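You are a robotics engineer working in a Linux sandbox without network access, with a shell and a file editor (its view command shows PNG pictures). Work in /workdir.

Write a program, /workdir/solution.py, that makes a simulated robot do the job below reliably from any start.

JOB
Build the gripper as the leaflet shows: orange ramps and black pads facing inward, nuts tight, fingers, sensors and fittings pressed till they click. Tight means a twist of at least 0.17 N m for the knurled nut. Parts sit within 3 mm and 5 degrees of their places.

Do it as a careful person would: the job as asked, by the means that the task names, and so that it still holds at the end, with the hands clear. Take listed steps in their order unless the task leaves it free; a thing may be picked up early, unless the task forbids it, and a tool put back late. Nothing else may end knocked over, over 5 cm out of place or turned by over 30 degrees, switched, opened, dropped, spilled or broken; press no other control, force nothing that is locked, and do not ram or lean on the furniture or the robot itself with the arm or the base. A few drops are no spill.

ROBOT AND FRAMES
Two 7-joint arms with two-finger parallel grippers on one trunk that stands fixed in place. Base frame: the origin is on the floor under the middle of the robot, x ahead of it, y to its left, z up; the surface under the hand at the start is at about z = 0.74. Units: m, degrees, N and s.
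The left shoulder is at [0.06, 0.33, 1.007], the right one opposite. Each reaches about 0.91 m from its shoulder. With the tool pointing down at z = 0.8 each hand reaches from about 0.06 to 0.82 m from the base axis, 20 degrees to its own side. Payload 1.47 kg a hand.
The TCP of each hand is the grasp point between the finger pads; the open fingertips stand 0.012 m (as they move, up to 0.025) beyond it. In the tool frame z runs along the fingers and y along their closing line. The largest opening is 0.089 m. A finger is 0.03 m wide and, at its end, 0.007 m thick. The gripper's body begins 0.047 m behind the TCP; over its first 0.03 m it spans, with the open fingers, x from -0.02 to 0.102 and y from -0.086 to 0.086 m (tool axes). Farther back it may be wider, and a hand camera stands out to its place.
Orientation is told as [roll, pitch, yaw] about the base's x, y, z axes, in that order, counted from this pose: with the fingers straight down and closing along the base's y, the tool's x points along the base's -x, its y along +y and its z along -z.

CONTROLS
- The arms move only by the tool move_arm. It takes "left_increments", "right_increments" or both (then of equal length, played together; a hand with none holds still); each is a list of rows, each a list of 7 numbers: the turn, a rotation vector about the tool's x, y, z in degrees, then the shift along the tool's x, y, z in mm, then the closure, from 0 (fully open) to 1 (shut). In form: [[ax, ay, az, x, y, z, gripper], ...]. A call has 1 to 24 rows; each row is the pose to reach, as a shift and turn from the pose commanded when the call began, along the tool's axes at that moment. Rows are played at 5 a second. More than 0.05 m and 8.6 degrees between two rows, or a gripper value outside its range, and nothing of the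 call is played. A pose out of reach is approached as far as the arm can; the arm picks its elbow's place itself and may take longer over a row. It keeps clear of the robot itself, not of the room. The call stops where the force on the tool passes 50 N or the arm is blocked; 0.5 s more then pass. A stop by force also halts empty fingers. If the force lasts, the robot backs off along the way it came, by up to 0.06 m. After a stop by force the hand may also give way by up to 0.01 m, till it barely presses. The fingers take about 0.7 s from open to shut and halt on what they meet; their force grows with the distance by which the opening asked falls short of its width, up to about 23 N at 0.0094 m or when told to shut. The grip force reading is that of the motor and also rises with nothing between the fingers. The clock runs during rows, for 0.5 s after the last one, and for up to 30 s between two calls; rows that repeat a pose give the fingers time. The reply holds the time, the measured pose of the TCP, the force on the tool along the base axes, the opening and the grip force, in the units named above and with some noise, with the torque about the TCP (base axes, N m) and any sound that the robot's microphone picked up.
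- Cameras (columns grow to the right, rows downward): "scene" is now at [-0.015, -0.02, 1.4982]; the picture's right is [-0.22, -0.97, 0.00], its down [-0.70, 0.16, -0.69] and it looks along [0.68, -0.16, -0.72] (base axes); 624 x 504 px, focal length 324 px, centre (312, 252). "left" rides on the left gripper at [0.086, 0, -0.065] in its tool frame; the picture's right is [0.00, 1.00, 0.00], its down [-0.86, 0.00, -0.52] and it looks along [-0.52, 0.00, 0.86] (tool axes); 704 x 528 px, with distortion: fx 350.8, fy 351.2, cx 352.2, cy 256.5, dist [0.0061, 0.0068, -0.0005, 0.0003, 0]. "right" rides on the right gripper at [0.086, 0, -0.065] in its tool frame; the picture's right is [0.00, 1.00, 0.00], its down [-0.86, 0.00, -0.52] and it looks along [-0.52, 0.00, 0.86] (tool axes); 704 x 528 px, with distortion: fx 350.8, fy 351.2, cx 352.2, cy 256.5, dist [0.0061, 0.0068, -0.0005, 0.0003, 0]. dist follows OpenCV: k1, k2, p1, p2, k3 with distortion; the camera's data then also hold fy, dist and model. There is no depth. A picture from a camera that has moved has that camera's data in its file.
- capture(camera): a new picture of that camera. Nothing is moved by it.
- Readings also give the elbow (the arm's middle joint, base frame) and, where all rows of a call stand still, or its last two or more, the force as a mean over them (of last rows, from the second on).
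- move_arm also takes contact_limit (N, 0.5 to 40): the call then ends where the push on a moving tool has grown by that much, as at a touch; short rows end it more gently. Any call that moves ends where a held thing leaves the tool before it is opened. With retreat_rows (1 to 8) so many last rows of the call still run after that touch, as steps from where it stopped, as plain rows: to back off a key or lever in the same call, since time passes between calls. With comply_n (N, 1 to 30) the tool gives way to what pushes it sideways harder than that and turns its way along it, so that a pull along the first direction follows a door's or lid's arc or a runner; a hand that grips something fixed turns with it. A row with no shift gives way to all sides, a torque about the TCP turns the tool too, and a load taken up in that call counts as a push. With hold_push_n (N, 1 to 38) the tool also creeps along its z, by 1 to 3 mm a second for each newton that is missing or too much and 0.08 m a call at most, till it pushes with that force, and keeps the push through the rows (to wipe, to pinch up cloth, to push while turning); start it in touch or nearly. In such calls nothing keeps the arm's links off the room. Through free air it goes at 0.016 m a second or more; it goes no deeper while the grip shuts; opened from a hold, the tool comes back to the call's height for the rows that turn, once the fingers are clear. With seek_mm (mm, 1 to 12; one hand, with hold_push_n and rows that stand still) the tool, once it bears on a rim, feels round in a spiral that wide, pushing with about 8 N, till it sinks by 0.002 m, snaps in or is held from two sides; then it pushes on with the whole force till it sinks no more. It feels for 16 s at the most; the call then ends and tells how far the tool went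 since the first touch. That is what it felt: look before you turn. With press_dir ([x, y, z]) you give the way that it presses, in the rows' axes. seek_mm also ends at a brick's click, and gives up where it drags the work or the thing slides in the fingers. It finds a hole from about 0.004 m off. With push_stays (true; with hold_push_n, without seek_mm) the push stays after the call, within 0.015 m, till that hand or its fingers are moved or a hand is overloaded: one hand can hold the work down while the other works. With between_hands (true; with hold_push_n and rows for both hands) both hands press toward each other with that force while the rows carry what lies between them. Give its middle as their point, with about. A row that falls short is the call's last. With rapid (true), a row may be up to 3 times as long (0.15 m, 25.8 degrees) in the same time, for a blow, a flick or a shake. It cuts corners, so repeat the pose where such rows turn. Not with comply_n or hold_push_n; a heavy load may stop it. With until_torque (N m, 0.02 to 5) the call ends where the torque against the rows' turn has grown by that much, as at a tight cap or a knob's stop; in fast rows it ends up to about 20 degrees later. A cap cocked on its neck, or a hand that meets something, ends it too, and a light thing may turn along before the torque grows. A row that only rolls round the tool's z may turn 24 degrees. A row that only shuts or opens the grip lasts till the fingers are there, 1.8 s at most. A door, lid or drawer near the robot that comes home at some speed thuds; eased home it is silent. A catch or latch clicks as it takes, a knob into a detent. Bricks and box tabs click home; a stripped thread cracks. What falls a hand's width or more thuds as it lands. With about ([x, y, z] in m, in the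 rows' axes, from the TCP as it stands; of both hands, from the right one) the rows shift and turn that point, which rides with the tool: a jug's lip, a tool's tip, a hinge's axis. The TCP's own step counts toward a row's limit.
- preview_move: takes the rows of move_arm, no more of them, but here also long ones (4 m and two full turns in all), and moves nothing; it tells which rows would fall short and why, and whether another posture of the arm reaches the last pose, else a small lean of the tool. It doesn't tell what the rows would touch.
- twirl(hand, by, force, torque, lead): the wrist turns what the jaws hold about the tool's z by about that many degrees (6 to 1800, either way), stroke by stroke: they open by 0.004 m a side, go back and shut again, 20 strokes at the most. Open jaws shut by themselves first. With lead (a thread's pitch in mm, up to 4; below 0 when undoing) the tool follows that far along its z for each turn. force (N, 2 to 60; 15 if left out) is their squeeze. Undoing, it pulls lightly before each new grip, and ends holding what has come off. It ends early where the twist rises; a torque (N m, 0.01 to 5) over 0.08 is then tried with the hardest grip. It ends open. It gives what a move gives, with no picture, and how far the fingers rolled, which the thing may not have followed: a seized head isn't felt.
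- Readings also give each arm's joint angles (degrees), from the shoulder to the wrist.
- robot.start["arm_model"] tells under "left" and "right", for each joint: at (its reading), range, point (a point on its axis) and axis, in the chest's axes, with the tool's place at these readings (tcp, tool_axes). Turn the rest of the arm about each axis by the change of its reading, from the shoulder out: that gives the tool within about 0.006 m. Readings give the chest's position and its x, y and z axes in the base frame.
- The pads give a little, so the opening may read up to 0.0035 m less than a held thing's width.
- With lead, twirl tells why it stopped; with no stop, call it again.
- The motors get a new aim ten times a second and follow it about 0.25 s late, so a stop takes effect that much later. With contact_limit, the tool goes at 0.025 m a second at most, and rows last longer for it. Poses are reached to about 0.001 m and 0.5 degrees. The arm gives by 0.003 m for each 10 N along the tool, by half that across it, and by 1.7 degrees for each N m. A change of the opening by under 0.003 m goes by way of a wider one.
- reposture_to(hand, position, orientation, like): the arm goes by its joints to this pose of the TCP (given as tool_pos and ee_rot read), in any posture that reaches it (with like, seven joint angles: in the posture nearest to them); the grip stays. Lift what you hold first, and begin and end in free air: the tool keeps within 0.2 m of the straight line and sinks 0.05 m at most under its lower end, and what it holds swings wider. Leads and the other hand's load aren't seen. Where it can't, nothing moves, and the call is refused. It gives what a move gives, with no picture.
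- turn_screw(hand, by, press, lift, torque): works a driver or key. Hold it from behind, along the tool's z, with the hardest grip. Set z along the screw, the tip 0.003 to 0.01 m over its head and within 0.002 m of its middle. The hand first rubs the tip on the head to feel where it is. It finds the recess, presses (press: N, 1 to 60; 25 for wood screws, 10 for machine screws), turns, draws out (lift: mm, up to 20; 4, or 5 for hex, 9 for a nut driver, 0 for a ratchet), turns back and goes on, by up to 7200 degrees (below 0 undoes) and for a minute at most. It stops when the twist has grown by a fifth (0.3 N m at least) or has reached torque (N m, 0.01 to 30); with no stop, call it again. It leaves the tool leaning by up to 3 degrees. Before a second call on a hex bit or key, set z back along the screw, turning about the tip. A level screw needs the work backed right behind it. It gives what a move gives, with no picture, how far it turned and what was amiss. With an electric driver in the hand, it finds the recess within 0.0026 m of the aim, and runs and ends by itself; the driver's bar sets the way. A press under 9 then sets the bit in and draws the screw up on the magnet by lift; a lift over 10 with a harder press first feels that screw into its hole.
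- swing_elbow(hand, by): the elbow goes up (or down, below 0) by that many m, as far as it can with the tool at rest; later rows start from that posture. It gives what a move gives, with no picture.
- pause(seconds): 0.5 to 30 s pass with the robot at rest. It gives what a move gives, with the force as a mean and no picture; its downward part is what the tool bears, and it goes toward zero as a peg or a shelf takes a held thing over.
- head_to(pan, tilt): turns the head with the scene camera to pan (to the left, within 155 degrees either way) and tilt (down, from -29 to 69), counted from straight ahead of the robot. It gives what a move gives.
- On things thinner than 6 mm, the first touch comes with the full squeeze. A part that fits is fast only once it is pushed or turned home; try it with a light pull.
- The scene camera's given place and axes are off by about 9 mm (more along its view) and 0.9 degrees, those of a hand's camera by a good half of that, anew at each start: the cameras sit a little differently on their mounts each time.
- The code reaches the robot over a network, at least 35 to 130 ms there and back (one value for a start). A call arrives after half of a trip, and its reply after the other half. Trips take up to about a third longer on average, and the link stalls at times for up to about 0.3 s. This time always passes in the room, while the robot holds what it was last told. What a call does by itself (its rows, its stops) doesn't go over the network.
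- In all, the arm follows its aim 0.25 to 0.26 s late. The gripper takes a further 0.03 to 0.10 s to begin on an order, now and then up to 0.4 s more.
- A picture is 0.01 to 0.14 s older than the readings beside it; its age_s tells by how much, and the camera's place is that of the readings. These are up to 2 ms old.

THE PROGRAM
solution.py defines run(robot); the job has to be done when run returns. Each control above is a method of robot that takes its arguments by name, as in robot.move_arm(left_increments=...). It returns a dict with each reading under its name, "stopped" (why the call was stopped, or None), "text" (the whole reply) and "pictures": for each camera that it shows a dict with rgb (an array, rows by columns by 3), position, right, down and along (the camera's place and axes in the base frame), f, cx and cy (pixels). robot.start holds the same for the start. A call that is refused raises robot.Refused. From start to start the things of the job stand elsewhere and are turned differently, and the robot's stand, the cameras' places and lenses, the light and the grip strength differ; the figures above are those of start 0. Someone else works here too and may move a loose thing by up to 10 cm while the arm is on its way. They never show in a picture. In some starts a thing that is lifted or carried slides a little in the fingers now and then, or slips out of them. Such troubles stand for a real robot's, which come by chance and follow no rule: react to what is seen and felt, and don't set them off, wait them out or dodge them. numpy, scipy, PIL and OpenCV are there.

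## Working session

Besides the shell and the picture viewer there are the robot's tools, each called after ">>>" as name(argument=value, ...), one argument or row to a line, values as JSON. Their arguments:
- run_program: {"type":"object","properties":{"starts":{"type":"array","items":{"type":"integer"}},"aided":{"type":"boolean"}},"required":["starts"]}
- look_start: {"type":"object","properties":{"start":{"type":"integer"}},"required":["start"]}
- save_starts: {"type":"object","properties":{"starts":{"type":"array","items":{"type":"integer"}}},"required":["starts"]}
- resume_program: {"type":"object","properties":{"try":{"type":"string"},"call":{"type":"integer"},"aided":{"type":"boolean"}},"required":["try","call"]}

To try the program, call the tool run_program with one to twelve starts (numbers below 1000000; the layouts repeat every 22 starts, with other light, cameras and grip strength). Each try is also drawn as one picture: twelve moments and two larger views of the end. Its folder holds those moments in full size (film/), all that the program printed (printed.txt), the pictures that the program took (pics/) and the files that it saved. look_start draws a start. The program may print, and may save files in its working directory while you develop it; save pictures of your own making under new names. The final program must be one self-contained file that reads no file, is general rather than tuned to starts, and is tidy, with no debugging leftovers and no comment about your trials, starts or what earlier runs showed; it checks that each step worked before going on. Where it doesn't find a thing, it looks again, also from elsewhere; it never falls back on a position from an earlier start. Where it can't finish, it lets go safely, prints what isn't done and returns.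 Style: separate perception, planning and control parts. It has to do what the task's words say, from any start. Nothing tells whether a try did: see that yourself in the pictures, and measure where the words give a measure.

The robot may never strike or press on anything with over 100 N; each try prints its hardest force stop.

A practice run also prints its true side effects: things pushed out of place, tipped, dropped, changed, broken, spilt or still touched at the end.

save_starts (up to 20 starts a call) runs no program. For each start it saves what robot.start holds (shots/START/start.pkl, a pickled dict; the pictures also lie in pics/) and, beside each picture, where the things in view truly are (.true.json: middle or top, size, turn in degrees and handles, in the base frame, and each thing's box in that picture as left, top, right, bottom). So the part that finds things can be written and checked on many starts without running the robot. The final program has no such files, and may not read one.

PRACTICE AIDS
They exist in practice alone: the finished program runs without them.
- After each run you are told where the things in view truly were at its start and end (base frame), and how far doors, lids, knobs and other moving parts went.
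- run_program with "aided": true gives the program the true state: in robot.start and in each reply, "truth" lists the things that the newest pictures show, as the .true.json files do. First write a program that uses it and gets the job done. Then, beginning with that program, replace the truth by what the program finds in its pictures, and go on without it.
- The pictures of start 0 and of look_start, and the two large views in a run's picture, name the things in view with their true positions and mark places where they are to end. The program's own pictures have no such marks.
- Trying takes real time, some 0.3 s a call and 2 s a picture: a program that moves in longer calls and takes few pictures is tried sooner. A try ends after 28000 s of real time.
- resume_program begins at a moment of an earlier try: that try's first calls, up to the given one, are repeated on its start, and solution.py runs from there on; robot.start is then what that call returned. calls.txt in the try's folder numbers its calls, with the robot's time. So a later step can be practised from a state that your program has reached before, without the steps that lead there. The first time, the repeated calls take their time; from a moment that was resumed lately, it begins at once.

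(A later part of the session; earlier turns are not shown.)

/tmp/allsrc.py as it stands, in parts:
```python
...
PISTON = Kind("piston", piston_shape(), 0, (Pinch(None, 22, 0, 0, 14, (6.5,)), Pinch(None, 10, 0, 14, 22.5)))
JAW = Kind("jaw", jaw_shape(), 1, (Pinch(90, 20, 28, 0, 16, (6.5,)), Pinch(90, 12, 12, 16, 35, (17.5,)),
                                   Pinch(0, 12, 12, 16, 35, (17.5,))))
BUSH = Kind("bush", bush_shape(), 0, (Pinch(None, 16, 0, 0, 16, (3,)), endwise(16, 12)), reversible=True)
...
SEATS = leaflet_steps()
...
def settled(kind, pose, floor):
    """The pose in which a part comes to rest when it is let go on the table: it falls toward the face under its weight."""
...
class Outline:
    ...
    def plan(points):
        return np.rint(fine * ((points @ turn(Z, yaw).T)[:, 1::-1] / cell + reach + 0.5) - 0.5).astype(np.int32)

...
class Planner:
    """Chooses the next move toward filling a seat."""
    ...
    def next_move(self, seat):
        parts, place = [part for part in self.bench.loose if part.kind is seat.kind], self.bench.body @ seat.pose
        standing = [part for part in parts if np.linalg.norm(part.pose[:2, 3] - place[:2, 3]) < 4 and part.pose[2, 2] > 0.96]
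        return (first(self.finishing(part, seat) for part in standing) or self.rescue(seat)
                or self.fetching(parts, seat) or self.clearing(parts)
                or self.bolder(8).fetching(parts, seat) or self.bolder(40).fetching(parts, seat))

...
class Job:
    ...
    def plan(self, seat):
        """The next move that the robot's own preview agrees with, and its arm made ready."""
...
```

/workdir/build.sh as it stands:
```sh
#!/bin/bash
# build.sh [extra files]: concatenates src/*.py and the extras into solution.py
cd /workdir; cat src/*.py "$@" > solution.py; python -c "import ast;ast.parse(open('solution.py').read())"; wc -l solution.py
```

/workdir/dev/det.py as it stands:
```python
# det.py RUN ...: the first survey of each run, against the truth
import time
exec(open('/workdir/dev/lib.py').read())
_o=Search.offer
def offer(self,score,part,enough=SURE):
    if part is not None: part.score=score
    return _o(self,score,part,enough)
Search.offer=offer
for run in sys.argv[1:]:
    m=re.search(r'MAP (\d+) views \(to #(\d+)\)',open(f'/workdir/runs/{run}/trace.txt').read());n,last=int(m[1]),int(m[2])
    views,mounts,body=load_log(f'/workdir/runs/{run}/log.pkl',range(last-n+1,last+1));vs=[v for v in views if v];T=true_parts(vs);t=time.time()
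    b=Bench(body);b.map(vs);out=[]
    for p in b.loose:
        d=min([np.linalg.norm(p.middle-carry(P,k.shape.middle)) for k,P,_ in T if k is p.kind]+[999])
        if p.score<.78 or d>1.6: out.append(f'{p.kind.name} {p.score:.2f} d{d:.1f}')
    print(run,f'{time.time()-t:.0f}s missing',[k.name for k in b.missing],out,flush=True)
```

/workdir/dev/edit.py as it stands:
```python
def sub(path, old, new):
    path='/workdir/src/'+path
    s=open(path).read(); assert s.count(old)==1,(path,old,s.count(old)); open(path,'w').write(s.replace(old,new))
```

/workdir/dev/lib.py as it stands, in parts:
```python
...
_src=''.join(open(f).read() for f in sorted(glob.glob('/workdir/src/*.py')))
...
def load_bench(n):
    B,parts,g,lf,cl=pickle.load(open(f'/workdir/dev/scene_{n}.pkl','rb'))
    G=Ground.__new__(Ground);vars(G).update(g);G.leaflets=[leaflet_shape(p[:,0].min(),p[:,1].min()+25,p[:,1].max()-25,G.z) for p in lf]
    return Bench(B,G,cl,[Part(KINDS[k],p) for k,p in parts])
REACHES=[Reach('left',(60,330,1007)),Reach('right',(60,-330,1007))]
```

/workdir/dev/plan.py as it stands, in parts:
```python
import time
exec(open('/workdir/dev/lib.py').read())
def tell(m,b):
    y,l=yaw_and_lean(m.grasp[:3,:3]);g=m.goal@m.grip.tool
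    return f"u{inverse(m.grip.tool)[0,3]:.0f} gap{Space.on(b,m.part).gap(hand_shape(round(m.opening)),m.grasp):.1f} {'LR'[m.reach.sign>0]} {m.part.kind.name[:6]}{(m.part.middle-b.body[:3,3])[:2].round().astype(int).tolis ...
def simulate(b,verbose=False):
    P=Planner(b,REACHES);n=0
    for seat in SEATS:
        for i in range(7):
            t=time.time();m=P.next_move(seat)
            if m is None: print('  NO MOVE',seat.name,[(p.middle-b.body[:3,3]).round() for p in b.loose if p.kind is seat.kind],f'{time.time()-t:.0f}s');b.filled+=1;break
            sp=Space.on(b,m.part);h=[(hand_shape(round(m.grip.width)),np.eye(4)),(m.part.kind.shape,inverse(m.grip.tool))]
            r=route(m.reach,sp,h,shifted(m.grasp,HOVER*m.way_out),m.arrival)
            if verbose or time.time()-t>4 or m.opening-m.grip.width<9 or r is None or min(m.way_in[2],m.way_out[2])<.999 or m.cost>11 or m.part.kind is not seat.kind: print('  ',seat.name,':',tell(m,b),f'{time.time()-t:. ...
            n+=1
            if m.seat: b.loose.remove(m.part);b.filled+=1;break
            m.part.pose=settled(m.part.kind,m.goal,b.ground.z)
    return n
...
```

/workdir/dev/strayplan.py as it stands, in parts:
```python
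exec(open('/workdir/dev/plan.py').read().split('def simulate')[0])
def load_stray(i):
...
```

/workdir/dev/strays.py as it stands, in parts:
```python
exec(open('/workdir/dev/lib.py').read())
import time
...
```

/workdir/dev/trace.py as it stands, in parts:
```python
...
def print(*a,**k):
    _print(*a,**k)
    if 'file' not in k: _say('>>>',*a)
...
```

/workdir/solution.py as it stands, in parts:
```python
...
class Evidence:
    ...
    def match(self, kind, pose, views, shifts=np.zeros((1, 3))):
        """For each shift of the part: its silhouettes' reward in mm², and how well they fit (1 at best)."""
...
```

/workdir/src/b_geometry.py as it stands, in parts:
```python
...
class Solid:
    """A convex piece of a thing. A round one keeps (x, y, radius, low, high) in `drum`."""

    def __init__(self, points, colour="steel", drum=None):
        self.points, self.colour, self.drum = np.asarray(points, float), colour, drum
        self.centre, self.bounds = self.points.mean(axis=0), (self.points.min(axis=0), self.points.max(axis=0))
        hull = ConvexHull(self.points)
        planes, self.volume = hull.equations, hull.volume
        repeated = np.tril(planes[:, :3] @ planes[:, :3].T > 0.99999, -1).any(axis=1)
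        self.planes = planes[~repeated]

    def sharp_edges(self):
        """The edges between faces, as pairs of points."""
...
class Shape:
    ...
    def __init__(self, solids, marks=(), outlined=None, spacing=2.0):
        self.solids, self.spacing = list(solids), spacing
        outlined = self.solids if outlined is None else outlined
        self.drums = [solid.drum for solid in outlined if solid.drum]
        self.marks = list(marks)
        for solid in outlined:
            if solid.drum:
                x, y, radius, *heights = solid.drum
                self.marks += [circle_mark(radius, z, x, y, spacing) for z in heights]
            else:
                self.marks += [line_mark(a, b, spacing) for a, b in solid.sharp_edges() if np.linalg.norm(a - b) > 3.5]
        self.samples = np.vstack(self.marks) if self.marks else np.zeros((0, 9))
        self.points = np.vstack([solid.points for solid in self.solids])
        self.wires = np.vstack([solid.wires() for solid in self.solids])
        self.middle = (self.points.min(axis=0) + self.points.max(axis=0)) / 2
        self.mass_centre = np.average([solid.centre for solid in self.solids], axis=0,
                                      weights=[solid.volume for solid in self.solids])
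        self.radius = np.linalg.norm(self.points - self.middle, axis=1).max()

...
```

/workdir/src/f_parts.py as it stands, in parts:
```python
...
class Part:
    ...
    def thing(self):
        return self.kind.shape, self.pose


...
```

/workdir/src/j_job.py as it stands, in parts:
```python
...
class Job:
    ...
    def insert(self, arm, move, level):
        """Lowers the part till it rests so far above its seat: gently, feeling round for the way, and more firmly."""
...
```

```bash
cd /workdir && cat > dev/lint.py <<'EOF'
import ast,re,collections,symtable,builtins
s=open('/workdir/solution.py').read();t=ast.parse(s)
words=collections.Counter()
for n in ast.walk(t):
    if isinstance(n,ast.Name) and isinstance(n.ctx,ast.Load): words[n.id]+=1
    if isinstance(n,ast.Attribute) and isinstance(n.ctx,ast.Load): words[n.attr]+=1
    if isinstance(n,ast.keyword): words[n.arg]+=1
top=set()
for n in t.body:
    if isinstance(n,(ast.FunctionDef,ast.ClassDef)): top.add(n.name)
    if isinstance(n,ast.Assign): top|={x.id for g in n.targets for x in ast.walk(g) if isinstance(x,ast.Name)}
    if isinstance(n,(ast.Import,ast.ImportFrom)): top|={(a.asname or a.name) for a in n.names}
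print('unused top',[x for x in top if not words[x]])
print('unused methods',[n.name for n in ast.walk(t) if isinstance(n,ast.FunctionDef) and not words[n.name] and not n.name.startswith('__')])
print('unused attrs',{n.attr for n in ast.walk(t) if isinstance(n,ast.Attribute) and isinstance(n.ctx,ast.Store) and not words[n.attr]})
def walk(tab):
    for c in tab.get_children():
        for y in c.get_symbols():
            if y.is_global() and y.get_name() not in top and not hasattr(builtins,y.get_name()): print('undefined',c.get_name(),y.get_name())
            if c.get_type()=='function' and y.is_local() and y.get_name() in top: print('shadow',c.get_name(),y.get_name())
        walk(c)
walk(symtable.symtable(s,'x','exec'))
for f in ast.walk(t):
    if isinstance(f,ast.FunctionDef):
        st={n.id for n in ast.walk(f) if isinstance(n,ast.Name) and isinstance(n.ctx,ast.Store)}|{a.arg for a in f.args.args}
        ld={n.id for n in ast.walk(f) if isinstance(n,ast.Name) and isinstance(n.ctx,ast.Load)}
        if st-ld-{'_','self','cls'}: print('unused local',f.name,st-ld-{'_'})
L=s.split('\n')
for i,l in enumerate(L):
    if len(l)>120 or l!=l.rstrip(): print('line',i+1)
    if re.match(r'(def|class|@)',l) and not L[i-1].startswith('@') and (L[i-1] or L[i-2] or not L[i-3]): print('blank',i+1)
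    if not l and i+2<len(L) and not L[i+1] and not L[i+2]: print('3 blanks',i+1)
EOF
python dev/lint.py; sleep 200; cat /tmp/l3.txt /tmp/p.txt
```

```text
unused top ['run']
unused methods ['run']
unused attrs set()
shadow __init__ drum
shadow find_body guesses
piston 1 126 [630. -90.] [-93. 102.  11.] 16s  lean16/60+10 up0.9 | seat
piston 2 1 [680.  10.] [-112.   80.   10.] 17s  lean5/29+10 up-0.0 |  lean0/64+10 up0.9 | seat
piston 3 110 [630. -90.] [ 27. 155.  11.] 41s sensor lean10/10+7 up1.0 |  lean55/35+10 up-0.0 |  lean20/44+10 up0.9 | seat
jaw 1 8 [630. -90.] [-150.  161.   20.] 26s finger lean10/10+10 up1.0 |  lean35/20+10 up1.0 | seat
jaw 2 2 [630. -90.] [  36. -160.   17.] 7s  lean5/62+10 up0.9 | seat
jaw 3 5 [630. -40.] [ -60. -139.   10.] 5s  lean50/40+10 up1.0 | seat
jaw 4 111 [680.  10.] [  61. -135.   10.] 4s  lean5/76+10 up0.9 | seat
jaw 5 130 [630.  10.] [-109.  158.   17.] 8s  lean30/37+10 up0.9 | seat
jaw 6 131 [630. -40.] [83. 98. 15.] 12s  lean20/3+10 up-0.0 |  lean35/55+10 up1.0 | seat
jaw 7 112 [630. -90.] [-104.  -97.   12.] 13s  lean5/41+10 up0.0 |  lean50/40+10 up1.0 | seat
jaw 8 110 [630. -90.] [82. 71. 18.] 40s sensor lean10/10+7 up1.0 |  lean10/10+10 up-1.0 |  lean25/65+10 up-0.0 |  lean20/70+10 up1.0 | seat
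bush 1 2 [630. -90.] [ -17. -103.    8.] 7s  lean20/20+10 up-0.0 |  lean25/43+10 up0.9 | seat
nut 1 113 [630.  10.] [ -56. -163.   11.] 9s  lean22/28+10 up1.0 | seat
nut 2 2 [630. -90.] [-101.   82.   12.] 4s  lean25/65+10 up1.0 | seat
nut 3 131 [630. -40.] [ 68. -36.   8.] 16s  lean0/0+10 up-1.0 |  lean20/60+10 up-0.2 |  lean18/63+10 up1.0 | seat
red fitting 1 6 [630.  10.] [-19. 143.   8.] 5s  lean30/60+10 up1.0 | seat
red fitting 2 124 [680.  10.] [ 77. 116.  13.] 18s  lean40/31+10 up-0.3 |  lean20/58+10 up1.0 | seat
sensor 1 124 [680.  10.] [ 45. 109.   7.] 8s  lean20/20+10 up0.0 |  lean30/60+10 up1.0 | seat
sensor 2 111 [680.  10.] [-68. -81.   6.] 2s  lean60/30+10 up1.0 | seat
sensor 3 110 [630. -90.] [-125.  -20.   14.] 11s  lean10/49+10 up-0.5 |  lean30/60+10 up1.0 | seat
finger 1 5 [630. -40.] [-129. -113.   12.] 2s  lean40/47+10 up1.0 | seat
finger 2 123 [630. -40.] [-103.  147.   11.] 2s  lean30/51+10 up1.0 | seat
finger 3 127 [680.  10.] [-21. 149.  11.] 2s  lean45/36+10 up1.0 | seat
finger 4 2 [630. -90.] [  90. -121.    9.] 5s  lean0/0+10 up-0.4 |  lean65/38+10 up1.0 | seat
0 [630. -90.]
   piston : u18 gap1.1 R sensor[-37, -80] w12+5 lean0 st470/476 roll-35/49 c6.1 way[0. 0. 1.][-0.01 -0.2   0.98] ->[-110.   90.] lean0 28s 
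   left bush : u0 gap13.0 R bush[-27, 116] w16+10 lean0 st573/586 roll-49/-23 c1.9 4s 
   guide bar : u66 gap5.6 L guide [-176, 16] w36+7 lean10 st411/444 roll-23/91 c7.4 ->[-131.  171.] lean9 3s 
   right nut : u10 gap9.9 R nut[-78, 6] w25+10 lean10 st423/443 roll53/4 c3.2 ->[-150.  150.] lean10 6s 
   red fitting : u-3 gap15.0 R red fi[122, -66] w16+10 lean10 st593/454 roll22/10 c0.7 ->[-150.  150.] lean10 7s 
   right sensor : u-5 gap15.0 R sensor[152, 10] w14+10 lean20 st602/413 roll37/3 c1.7 ->[-150.  150.] lean20 4s 
 moves 20 81s
1 [680.  10.]
   piston : u12 gap6.2 L piston[-63, 73] w22+10 lean0 st522/458 roll2/0 c3.8 way[0. 0. 1.][-0.09  0.95  0.29] ->[-120.  110.] lean0 12s 
   right jaw : u-4 gap15.0 L jaw[74, 116] w12+10 lean10 st602/423 roll25/15 c1.1 ->[-121.  108.] lean10 6s 
   right bush : u-1 gap10.6 L bush[30, 129] w16+10 lean10 st569/424 roll-23/4 c0.6 ->[-120.  110.] lean10 4s 
 moves 19 47s
2 [630. -90.]
   right jaw : u0 gap7.0 R jaw[67, 45] w12+10 lean0 st619/539 roll30/-47 c4.1 way[0. 0. 1.][ 0.2  -0.    0.98] 1s 
 moves 17 24s
```

```bash
cd /workdir && python - <<'EOF'
import sys; sys.path.insert(0,'/workdir/dev')
from edit import sub
sub('b_geometry.py','''    """A convex piece of a thing. A round one keeps (x, y, radius, low, high) in `drum`."""

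    def __init__(self, points, colour="steel", drum=None):
        self.points, self.colour, self.drum = np.asarray(points, float), colour, drum''','''    """A convex piece of a thing. A round one keeps (x, y, radius, low, high) in `roundness`."""

    def __init__(self, points, colour="steel", roundness=None):
        self.points, self.colour, self.roundness = np.asarray(points, float), colour, roundness''')
sub('b_geometry.py','''[solid.drum for solid in outlined if solid.drum]''','''[solid.roundness for solid in outlined if solid.roundness]''')
sub('b_geometry.py','''            if solid.drum:
                x, y, radius, *heights = solid.drum''','''            if solid.roundness:
                x, y, radius, *heights = solid.roundness''')
s=open('/workdir/src/e_body.py').read().replace('guesses','peaks');open('/workdir/src/e_body.py','w').write(s)
EOF
./build.sh; python dev/lint.py; ls dev/scene_* | tr '\n' ' '; (python dev/plan.py 0 1 2 > /tmp/p2.txt 2>&1 &) ; python dev/det.py 031_start11 031_start12 031_start13 031_start14; python dev/strays.py 12; sleep 20; diff <(sed 's/ [0-9]*s *$//' /tmp/p.txt) <(sed 's/ [0-9]*s *$//' /tmp/p2.txt) && echo same
```

```text
2413 solution.py
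unused top ['run']
unused methods ['run']
unused attrs set()
dev/scene_0.pkl dev/scene_1.pkl dev/scene_110.pkl dev/scene_111.pkl dev/scene_112.pkl dev/scene_113.pkl dev/scene_123.pkl dev/scene_124.pkl dev/scene_126.pkl dev/scene_127.pkl dev/scene_130.pkl dev/scene_131.pkl dev/scene_2.pkl dev/scene_3.pkl dev/scene_4.pkl dev/scene_5.pkl dev/scene_6.pkl dev/scene_8.pkl 031_start11 10s missing [] ['finger 0.77 d0.7']
031_start12 11s missing [] []
031_start13 9s missing [] []
031_start14 9s missing [] ['piston 0.77 d0.5']
12 ('033_start5', 257, 8) [(array([-31.9,  -1.8,  53.2]), 174.0, 72)]
     tumbled blue fitting n56 [-30.  -5.  55.] -> 0.87 [-32.  -2.  54.] [ 0.39 -0.87  0.3 ] 9s
   missing [] got [('blue fitting', array([0.2, 0.1, 0.3]), 73)] 28s
1,16d0
< 0 [630. -90.]
<    piston : u18 gap1.1 R sensor[-37, -80] w12+5 lean0 st470/476 roll-35/49 c6.1 way[0. 0. 1.][-0.01 -0.2   0.98] ->[-110.   90.] lean0
<    left bush : u0 gap13.0 R bush[-27, 116] w16+10 lean0 st573/586 roll-49/-23 c1.9
<    guide bar : u66 gap5.6 L guide [-176, 16] w36+7 lean10 st411/444 roll-23/91 c7.4 ->[-131.  171.] lean9
<    right nut : u10 gap9.9 R nut[-78, 6] w25+10 lean10 st423/443 roll53/4 c3.2 ->[-150.  150.] lean10
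<    red fitting : u-3 gap15.0 R red fi[122, -66] w16+10 lean10 st593/454 roll22/10 c0.7 ->[-150.  150.] lean10
<    right sensor : u-5 gap15.0 R sensor[152, 10] w14+10 lean20 st602/413 roll37/3 c1.7 ->[-150.  150.] lean20
<  moves 20
< 1 [680.  10.]
<    piston : u12 gap6.2 L piston[-63, 73] w22+10 lean0 st522/458 roll2/0 c3.8 way[0. 0. 1.][-0.09  0.95  0.29] ->[-120.  110.] lean0
<    right jaw : u-4 gap15.0 L jaw[74, 116] w12+10 lean10 st602/423 roll25/15 c1.1 ->[-121.  108.] lean10
<    right bush : u-1 gap10.6 L bush[30, 129] w16+10 lean10 st569/424 roll-23/4 c0.6 ->[-120.  110.] lean10
<  moves 19
< 2 [630. -90.]
<    right jaw : u0 gap7.0 R jaw[67, 45] w12+10 lean0 st619/539 roll30/-47 c4.1 way[0. 0. 1.][ 0.2  -0.    0.98]
<  moves 17
```

```bash
cd /workdir && cat > dev/barplan.py <<'EOF'
exec(open('/workdir/dev/plan.py').read().split('def simulate')[0].replace("open('/workdir/dev/lib.py').read()","open('/workdir/dev/lib.py').read().replace(\"open('/tmp/allsrc.py'\",\"_src=_src.replace('range(-66, 67, 22)',os.environ.get('OFF','range(-66, 67, 22)'));open('/tmp/allsrc.py'\")"))
for n in sys.argv[1:]:
    b=load_bench(n);b.filled=5;b.loose=[p for p in b.loose if p.kind not in (PISTON,JAW,BUSH)];P=Planner(b,REACHES);seat=SEATS[5];print(n,flush=True)
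    for i in range(5):
        t=time.time();m=P.next_move(seat)
        print('    ',m and tell(m,b),f'{time.time()-t:.0f}s',flush=True)
        if m is None or m.seat: break
        m.part.pose=settled(m.part.kind,m.goal,b.ground.z)
EOF
sleep 30; diff <(sed 's/ [0-9]*s *$//' /tmp/p.txt) <(sed 's/ [0-9]*s *$//' /tmp/p2.txt) && echo same
S="0 1 2 3 4 5 6 8 110 111 112 113 123 124 126 127 130 131"
python dev/barplan.py $S > /tmp/b66.txt 2>&1 & OFF='range(-44, 45, 11)' python dev/barplan.py $S > /tmp/b44.txt 2>&1; wait; grep -B1 -E "u-?(4|6)[0-9]|None" /tmp/b66.txt; echo; diff <(sed 's/ [0-9]*s *$//' /tmp/b66.txt) <(sed 's/ [0-9]*s *$//' /tmp/b44.txt)
```

```text
1,16d0
< 0 [630. -90.]
<    piston : u18 gap1.1 R sensor[-37, -80] w12+5 lean0 st470/476 roll-35/49 c6.1 way[0. 0. 1.][-0.01 -0.2   0.98] ->[-110.   90.] lean0
<    left bush : u0 gap13.0 R bush[-27, 116] w16+10 lean0 st573/586 roll-49/-23 c1.9
<    guide bar : u66 gap5.6 L guide [-176, 16] w36+7 lean10 st411/444 roll-23/91 c7.4 ->[-131.  171.] lean9
<    right nut : u10 gap9.9 R nut[-78, 6] w25+10 lean10 st423/443 roll53/4 c3.2 ->[-150.  150.] lean10
<    red fitting : u-3 gap15.0 R red fi[122, -66] w16+10 lean10 st593/454 roll22/10 c0.7 ->[-150.  150.] lean10
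<    right sensor : u-5 gap15.0 R sensor[152, 10] w14+10 lean20 st602/413 roll37/3 c1.7 ->[-150.  150.] lean20
<  moves 20
< 1 [680.  10.]
<    piston : u12 gap6.2 L piston[-63, 73] w22+10 lean0 st522/458 roll2/0 c3.8 way[0. 0. 1.][-0.09  0.95  0.29] ->[-120.  110.] lean0
<    right jaw : u-4 gap15.0 L jaw[74, 116] w12+10 lean10 st602/423 roll25/15 c1.1 ->[-121.  108.] lean10
<    right bush : u-1 gap10.6 L bush[30, 129] w16+10 lean10 st569/424 roll-23/4 c0.6 ->[-120.  110.] lean10
<  moves 19
< 2 [630. -90.]
<    right jaw : u0 gap7.0 R jaw[67, 45] w12+10 lean0 st619/539 roll30/-47 c4.1 way[0. 0. 1.][ 0.2  -0.    0.98]
<  moves 17
     u5 gap1.2 R sensor[-37, -80] w12+5 lean30 st417/370 roll-48/57 c7.1 way[-0.14 -0.48  0.87][-0.14 -0.48  0.87] ->[-110.   90.] lean30 31s
     u66 gap5.6 L guide [-176, 16] w36+7 lean10 st411/444 roll-23/91 c7.4 ->[-131.  171.] lean9 3s
--
     u16 gap2.1 R sensor[-37, -80] w12+7 lean10 st448/430 roll-39/40 c7.2 way[-0.05 -0.17  0.98][-0.05 -0.17  0.98] ->[-170.  160.] lean10 16s
     u66 gap7.6 L guide [-177, 16] w36+10 lean18 st386/412 roll-20/25 c8.0 way[0. 0. 1.][-0.47 -0.21  0.86] ->[-59. 201.] lean18 3s
--
124
     u-66 gap9.1 L guide [-176, -23] w36+10 lean19 st468/366 roll-18/-129 c7.6 way[0. 0. 1.][-0.33  0.    0.94] ->[-120.  109.] lean19 3s
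--
126
     u66 gap5.3 L guide [-176, 20] w36+7 lean19 st378/406 roll-22/-88 c9.2 ->[-89. 159.] lean20 2s

3c3
<      u66 gap5.6 L guide [-176, 16] w36+7 lean10 st411/444 roll-23/91 c7.4 ->[-131.  171.] lean9
---
>      u11 gap-2.5 L guide [-176, 16] w34+10 lean0 st479/427 roll-22/84 c2.0 ->[-131.  171.] lean0
22c22
<      u66 gap7.6 L guide [-177, 16] w36+10 lean18 st386/412 roll-20/25 c8.0 way[0. 0. 1.][-0.47 -0.21  0.86] ->[-59. 201.] lean18
---
>      u44 gap-2.8 L guide [-177, 16] w35+10 lean0 st457/438 roll-24/16 c2.9 ->[-59. 201.] lean0
29c29,30
<      u0 gap3.3 L guide [-104, -6] w36+7 lean1 st490/588 roll-29/-38 c7.1
---
>      u-33 gap4.0 R guide [-104, -6] w36+10 lean1 st513/383 roll-31/-41 c3.1 ->[-160. -170.] lean0
>      u0 gap15.0 L guide [-160, -170] w36+10 lean0 st563/588 roll-17/-38 c5.4
33c34
<      u-66 gap9.1 L guide [-176, -23] w36+10 lean19 st468/366 roll-18/-129 c7.6 way[0. 0. 1.][-0.33  0.    0.94] ->[-120.  109.] lean19
---
>      u-44 gap-0.3 L guide [-176, -23] w36+10 lean19 st452/386 roll-20/-130 c7.2 way[0. 0. 1.][-0.33  0.    0.94] ->[-120.  109.] lean19
36c37
<      u66 gap5.3 L guide [-176, 20] w36+7 lean19 st378/406 roll-22/-88 c9.2 ->[-89. 159.] lean20
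---
>      u-44 gap2.9 L guide [-176, 20] w36+5 lean19 st461/378 roll-14/-75 c8.3 ->[-89. 159.] lean20
```

```bash
cd /workdir && diff <(sed 's/ [0-9]*s *$//' /tmp/p.txt) <(sed 's/ [0-9]*s *$//' /tmp/p2.txt) && echo same; cat /tmp/p2.txt | head -30; grep -n -E "guide bar at .* u-?6[0-9] " runs/02[5-9]*/trace.txt runs/03*/trace.txt | cut -c1-220
```

```text
3d2
<    left bush : u0 gap13.0 R bush[-27, 116] w16+10 lean0 st573/586 roll-49/-23 c1.9
4a4
>    left nut : u0 gap13.3 R nut[111, -139] w25+10 lean0 st612/586 roll1/7 c3.0
7d6
<    right sensor : u-5 gap15.0 R sensor[152, 10] w14+10 lean20 st602/413 roll37/3 c1.7 ->[-150.  150.] lean20
15a15
>    right sensor : u-2 gap10.6 R sensor[-75, -95] w12+10 lean10 st416/505 roll-36/35 c0.7 ->[-100.  170.] lean10
0 [630. -90.]
   piston : u18 gap1.1 R sensor[-37, -80] w12+5 lean0 st470/476 roll-35/49 c6.1 way[0. 0. 1.][-0.01 -0.2   0.98] ->[-110.   90.] lean0 26s 
   guide bar : u66 gap5.6 L guide [-176, 16] w36+7 lean10 st411/444 roll-23/91 c7.4 ->[-131.  171.] lean9 4s 
   left nut : u0 gap13.3 R nut[111, -139] w25+10 lean0 st612/586 roll1/7 c3.0 4s 
   right nut : u10 gap9.9 R nut[-78, 6] w25+10 lean10 st423/443 roll53/4 c3.2 ->[-150.  150.] lean10 9s 
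   red fitting : u-3 gap15.0 R red fi[122, -66] w16+10 lean10 st593/454 roll22/10 c0.7 ->[-150.  150.] lean10 7s 
 moves 20 80s
1 [680.  10.]
   piston : u12 gap6.2 L piston[-63, 73] w22+10 lean0 st522/458 roll2/0 c3.8 way[0. 0. 1.][-0.09  0.95  0.29] ->[-120.  110.] lean0 8s 
   right jaw : u-4 gap15.0 L jaw[74, 116] w12+10 lean10 st602/423 roll25/15 c1.1 ->[-121.  108.] lean10 4s 
   right bush : u-1 gap10.6 L bush[30, 129] w16+10 lean10 st569/424 roll-23/4 c0.6 ->[-120.  110.] lean10 4s 
 moves 19 38s
2 [630. -90.]
   right jaw : u0 gap7.0 R jaw[67, 45] w12+10 lean0 st619/539 roll30/-47 c4.1 way[0. 0. 1.][ 0.2  -0.    0.98] 1s 
   right sensor : u-2 gap10.6 R sensor[-75, -95] w12+10 lean10 st416/505 roll-36/35 c0.7 ->[-100.  170.] lean10 5s 
 moves 17 28s
runs/027_start0/trace.txt:78: 540.6 MOVE guide bar: left guide bar at [-176.73   15.78   11.26] up0.87 w36/46 lean18 u65 way[-0.32 -0.    0.95] st385/317 roll-19/-11 -> [-148.63  160.49    8.91]
runs/029_start1/trace.txt:73: 414.2 MOVE guide bar: left guide bar at [-173.42  -20.82   12.24] up0.83 w36/43 lean11 u-65 way st497/569 roll-17/-50 -> [-148.64 -170.97   10.08]
runs/031_start14/trace.txt:79: 398.3 MOVE guide bar: left guide bar at [-175.58  -22.43   11.42] up0.87 w36/46 lean19 u-65 way[-0.33 -0.    0.94] st467/366 roll-18/-129 -> [-119.75  108.52    9.36]
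runs/031_start16/trace.txt:74: 402.0 MOVE guide bar: right guide bar at [-175.86   19.8    11.79] up0.86 w36/43 lean10 u-65 way st402/595 roll-22/2 -> [-88.56 169.41   9.61]
runs/033_start0/trace.txt:119: 824.7 MOVE guide bar: left guide bar at [-176.63   15.98   11.28] up0.87 w36/46 lean18 u66 way[-0.32  0.    0.95] st383/478 roll-19/92 -> [-130.74  181.27    8.83]
runs/033_start0/trace.txt:148:1095.5 MOVE guide bar: left guide bar at [-39.96   5.39  54.35] up1.00 w36/41 lean3 u66 way st547/433 roll-30/72 -> [-110.  110.    0.]
```

View /workdir/start0/pics/000_right.png

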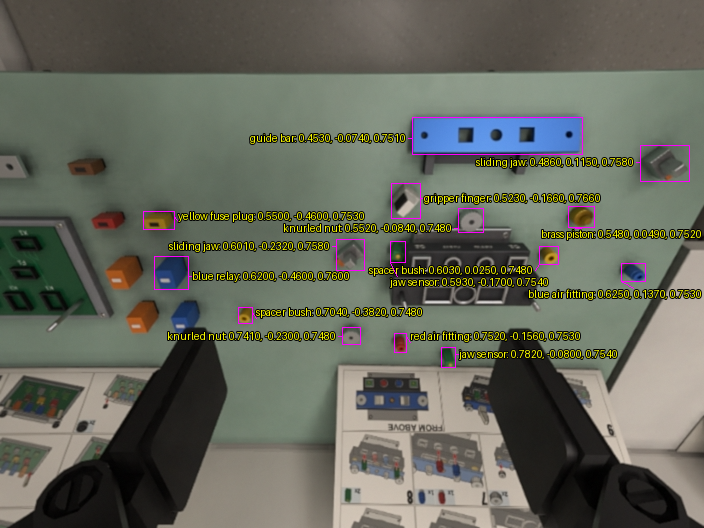

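```bash
cd /workdir && for r in 027_start0:78 029_start1:73 031_start14:79 031_start16:74; do f=runs/${r%:*}/trace.txt; n=${r#*:}; echo == $r; sed -n "$n,$((n+13))p" $f | cut -c1-230; done
```

```text
== 027_start0:78
 540.6 MOVE guide bar: left guide bar at [-176.73   15.78   11.26] up0.87 w36/46 lean18 u65 way[-0.32 -0.    0.95] st385/317 roll-19/-11 -> [-148.63  160.49    8.91]
 548.4      r reposture_to {} F[0.  0.7 0. ] w25.4 g0.1  
 552.5    locate #96  d[-0.02  0.09] a0.0 like 0.88 edge 0.95 j[-95 -14 141 132 -12  25 -32]
 557.3    locate #97  d[-0.03 -0.39] a0.0 like 0.87 edge 0.83 j[-103  -25  148  131   -2   15  -39]
 559.2    grip 36.5 g22.9 F[ 0.7 -0.3  0.5]
 566.5    held #98 guide bar shift[-0.34  0.04  1.11] across 0.09 along 1.16 pitch 0.5 support 0.89 j[-98 -10 128 145 -22  19 -18]
 569.5      l move_arm {'contact_limit': 3} rel.goal [ 0.21 -0.65 -0.61] F[-0.6 -0.1 -0.1] w36.5 g23.6 stopped in row 11 (left hand): TOUCH 
 573.9 MOVE guide bar: right guide bar at [-150.  160.    3.] up1.00 w36/46 lean0 u0 way[0. 0. 1.] st504/547 roll-43/-44 -> seat
 580.3      l reposture_to {} F[0.5 0.5 0.3] w46.6 g0.0  
 584.8    locate #99  d[0.67 0.04] a0.2 like 0.94 edge 1.00 j[-102  -38  138   99   30   55  -85]
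 589.4    locate #100  d[ 0.2  -0.13] a0.1 like 0.94 edge 0.96 j[-104  -44  142   99   35   49  -88]
 591.3    grip 35.9 g23.4 F[ 0.  -0.2  0. ]
 598.5    held #101 guide bar shift[-0.09 -0.16  0.37] across 0.25 along 0.33 pitch 0.2 support 0.96 j[-124  -44  133   84   34   67  -86]
 601.5      r move_arm {'contact_limit': 6} rel.goal [ 1.07 -0.18 17.6 ] F[-0.4  0.3 -0.1] w35.9 g22.4 stopped in row 4 (right hand): TOUCH 
== 029_start1:73
 414.2 MOVE guide bar: left guide bar at [-173.42  -20.82   12.24] up0.83 w36/43 lean11 u-65 way st497/569 roll-17/-50 -> [-148.64 -170.97   10.08]
 429.2      r reposture_to {} F[-0.8  0.6 -0.7] w88.6 g0.1  
 433.7    locate #66  d[-0.23  0.12] a0.1 like 0.97 edge 0.95 j[-102  -36  142  102   18   43  -52]
 440.0    grip 35.5 g27.7 F[ 1.1  0.2 -0.4]
 440.0    imprint #67 shift[-0.2  0.   0. ] weight 61 self 0.98
 446.7    held #68 guide bar  0.0 best 0.77 at0 0.77 other 0.30
 449.8      l move_arm {'contact_limit': 3} rel.goal [ 0.28  0.2  -0.28] F[-0.7 -0.3  0.1] w35.5 g26.8 stopped in row 12 (left hand): TOUCH 
 453.4 MOVE guide bar: left guide bar at [-150. -170.    3.] up1.00 w36/46 lean0 u0 way st603/626 roll-56/-40 -> seat
 464.2      l reposture_to {} F[ 0.3 -0.9 -1.2] w42.3 g0.1  
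 469.1    locate #69  d[ 1.23 -1.65] a0.3 like 0.95 edge 1.00 j[-114  -55  145   64   31   69  -93]
 475.6    grip 36.0 g28.0 F[-0.8 -0.1 -0.4]
 475.6    imprint #70 shift[-0.41 -0.    0.  ] weight 80 self 1.00
 481.7      l move_arm {} rel.goal [-137.22  -98.11   34.4 ] F[2.5 2.8 0.3] w0.1 g22.6 stopped in row 5 (left hand): the held thing left the tool {'heard': 'thud'}
 481.7 >>> guide bar: the left hand was held up: stopped in row 5 (left hand): the held thing left the tool; the commanded pose is now the measured one
== 031_start14:79
 398.3 MOVE guide bar: left guide bar at [-175.58  -22.43   11.42] up0.87 w36/46 lean19 u-65 way[-0.33 -0.    0.94] st467/366 roll-18/-129 -> [-119.75  108.52    9.36]
 407.6      r reposture_to {} F[-0.2  0.1  0.5] w26.0 g0.1  
 412.1    locate #50  d[0.01 0.09] a0.1 like 0.89 edge 0.83 j[-100  -31  143  110    7   32  -46]
 418.3    grip 36.5 g27.9 F[0.5 0.8 0.6]
 418.3    imprint #51 shift[-0.58  0.    0.  ] weight 69 self 0.98
 426.5      l move_arm {} rel.goal [ 1.02 -4.66 37.27] F[-0.8 -1.5 -0.2] w0.0 g22.4 stopped in row 15 (left hand): the held thing left the tool {'left hand out of reach, approached as far as the arm can': 'row 14 (row 14: joint 3,
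 426.5 >>> guide bar: the left hand was held up: stopped in row 15 (left hand): the held thing left the tool; the commanded pose is now the measured one
 437.6      l reposture_to {} F[ 0.3 -0.2 -0.6] w12.3 g0.0  
 471.1      l reposture_to {} F[ 0.2 -0.2 -0.8] w89.0 g0.1  
 496.3    seated #67 guide bar n7 None
 496.3 MAP 16 views (to #67) body [679.99  10.05 739.83] -0.02: 9/9 []
 496.3 MOVE guide bar: left guide bar at [-121.11  104.29    3.  ] up1.00 w36/46 lean0 u0 way st467/626 roll49/-40 -> seat
 512.2      r reposture_to {} F[-0.1 -0.1  0. ] w88.6 g0.0  
 515.9    locate #68  d[0.26 0.08] a0.0 like 0.96 edge 1.00 j[-113  -34  130  108   32   53    5]
== 031_start16:74
 402.0 MOVE guide bar: right guide bar at [-175.86   19.8    11.79] up0.86 w36/43 lean10 u-65 way st402/595 roll-22/2 -> [-88.56 169.41   9.61]
 410.5      r reposture_to {} F[-0.1  0.4 -0.3] w25.7 g0.0  
 414.5    locate #61  d[-0.15 -0.14] a0.0 like 0.92 edge 0.90 j[-94 -20 135 125  12  34 -54]
 420.8    grip 35.5 g27.8 F[-0.6  0.  -0.3]
 420.8    imprint #62 shift[-0.5  0.   0. ] weight 60 self 1.00
 427.7    held #63 guide bar  0.0 best 0.70 at0 0.70 other 0.32
 430.8      r move_arm {'contact_limit': 3} rel.goal [-0.9  -0.47 -0.75] F[ 0.8 -1.2  0.3] w35.5 g28.1 stopped in row 12 (right hand): TOUCH 
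 434.5 MOVE guide bar: right guide bar at [-90. 170.   3.] up1.00 w36/46 lean0 u0 way st555/547 roll-4/-44 -> seat
 443.3      r reposture_to {} F[-0.1  0.6 -0.2] w43.1 g0.1  
 447.7    locate #64  d[ 0.83 -0.47] a0.2 like 0.94 edge 0.99 j[-113  -47  142   82   30   62  -44]
 453.8    grip 36.0 g27.3 F[-0.1  0.1 -0.5]
 453.8    imprint #65 shift[ 0.29 -0.   -0.  ] weight 81 self 1.00
 461.0    held #66 guide bar  0.0 best 0.90 at0 0.90 other 0.29
 462.7      r move_arm {'contact_limit': 4} rel.goal [-1.04  0.64 25.7 ] F[-0.1  0.1 -0.3] w36.0 g27.5  
```

```bash
cd /workdir && cp -r src /tmp/src_034 && ./build.sh dev/trace.py
```

```text
2483 solution.py
```

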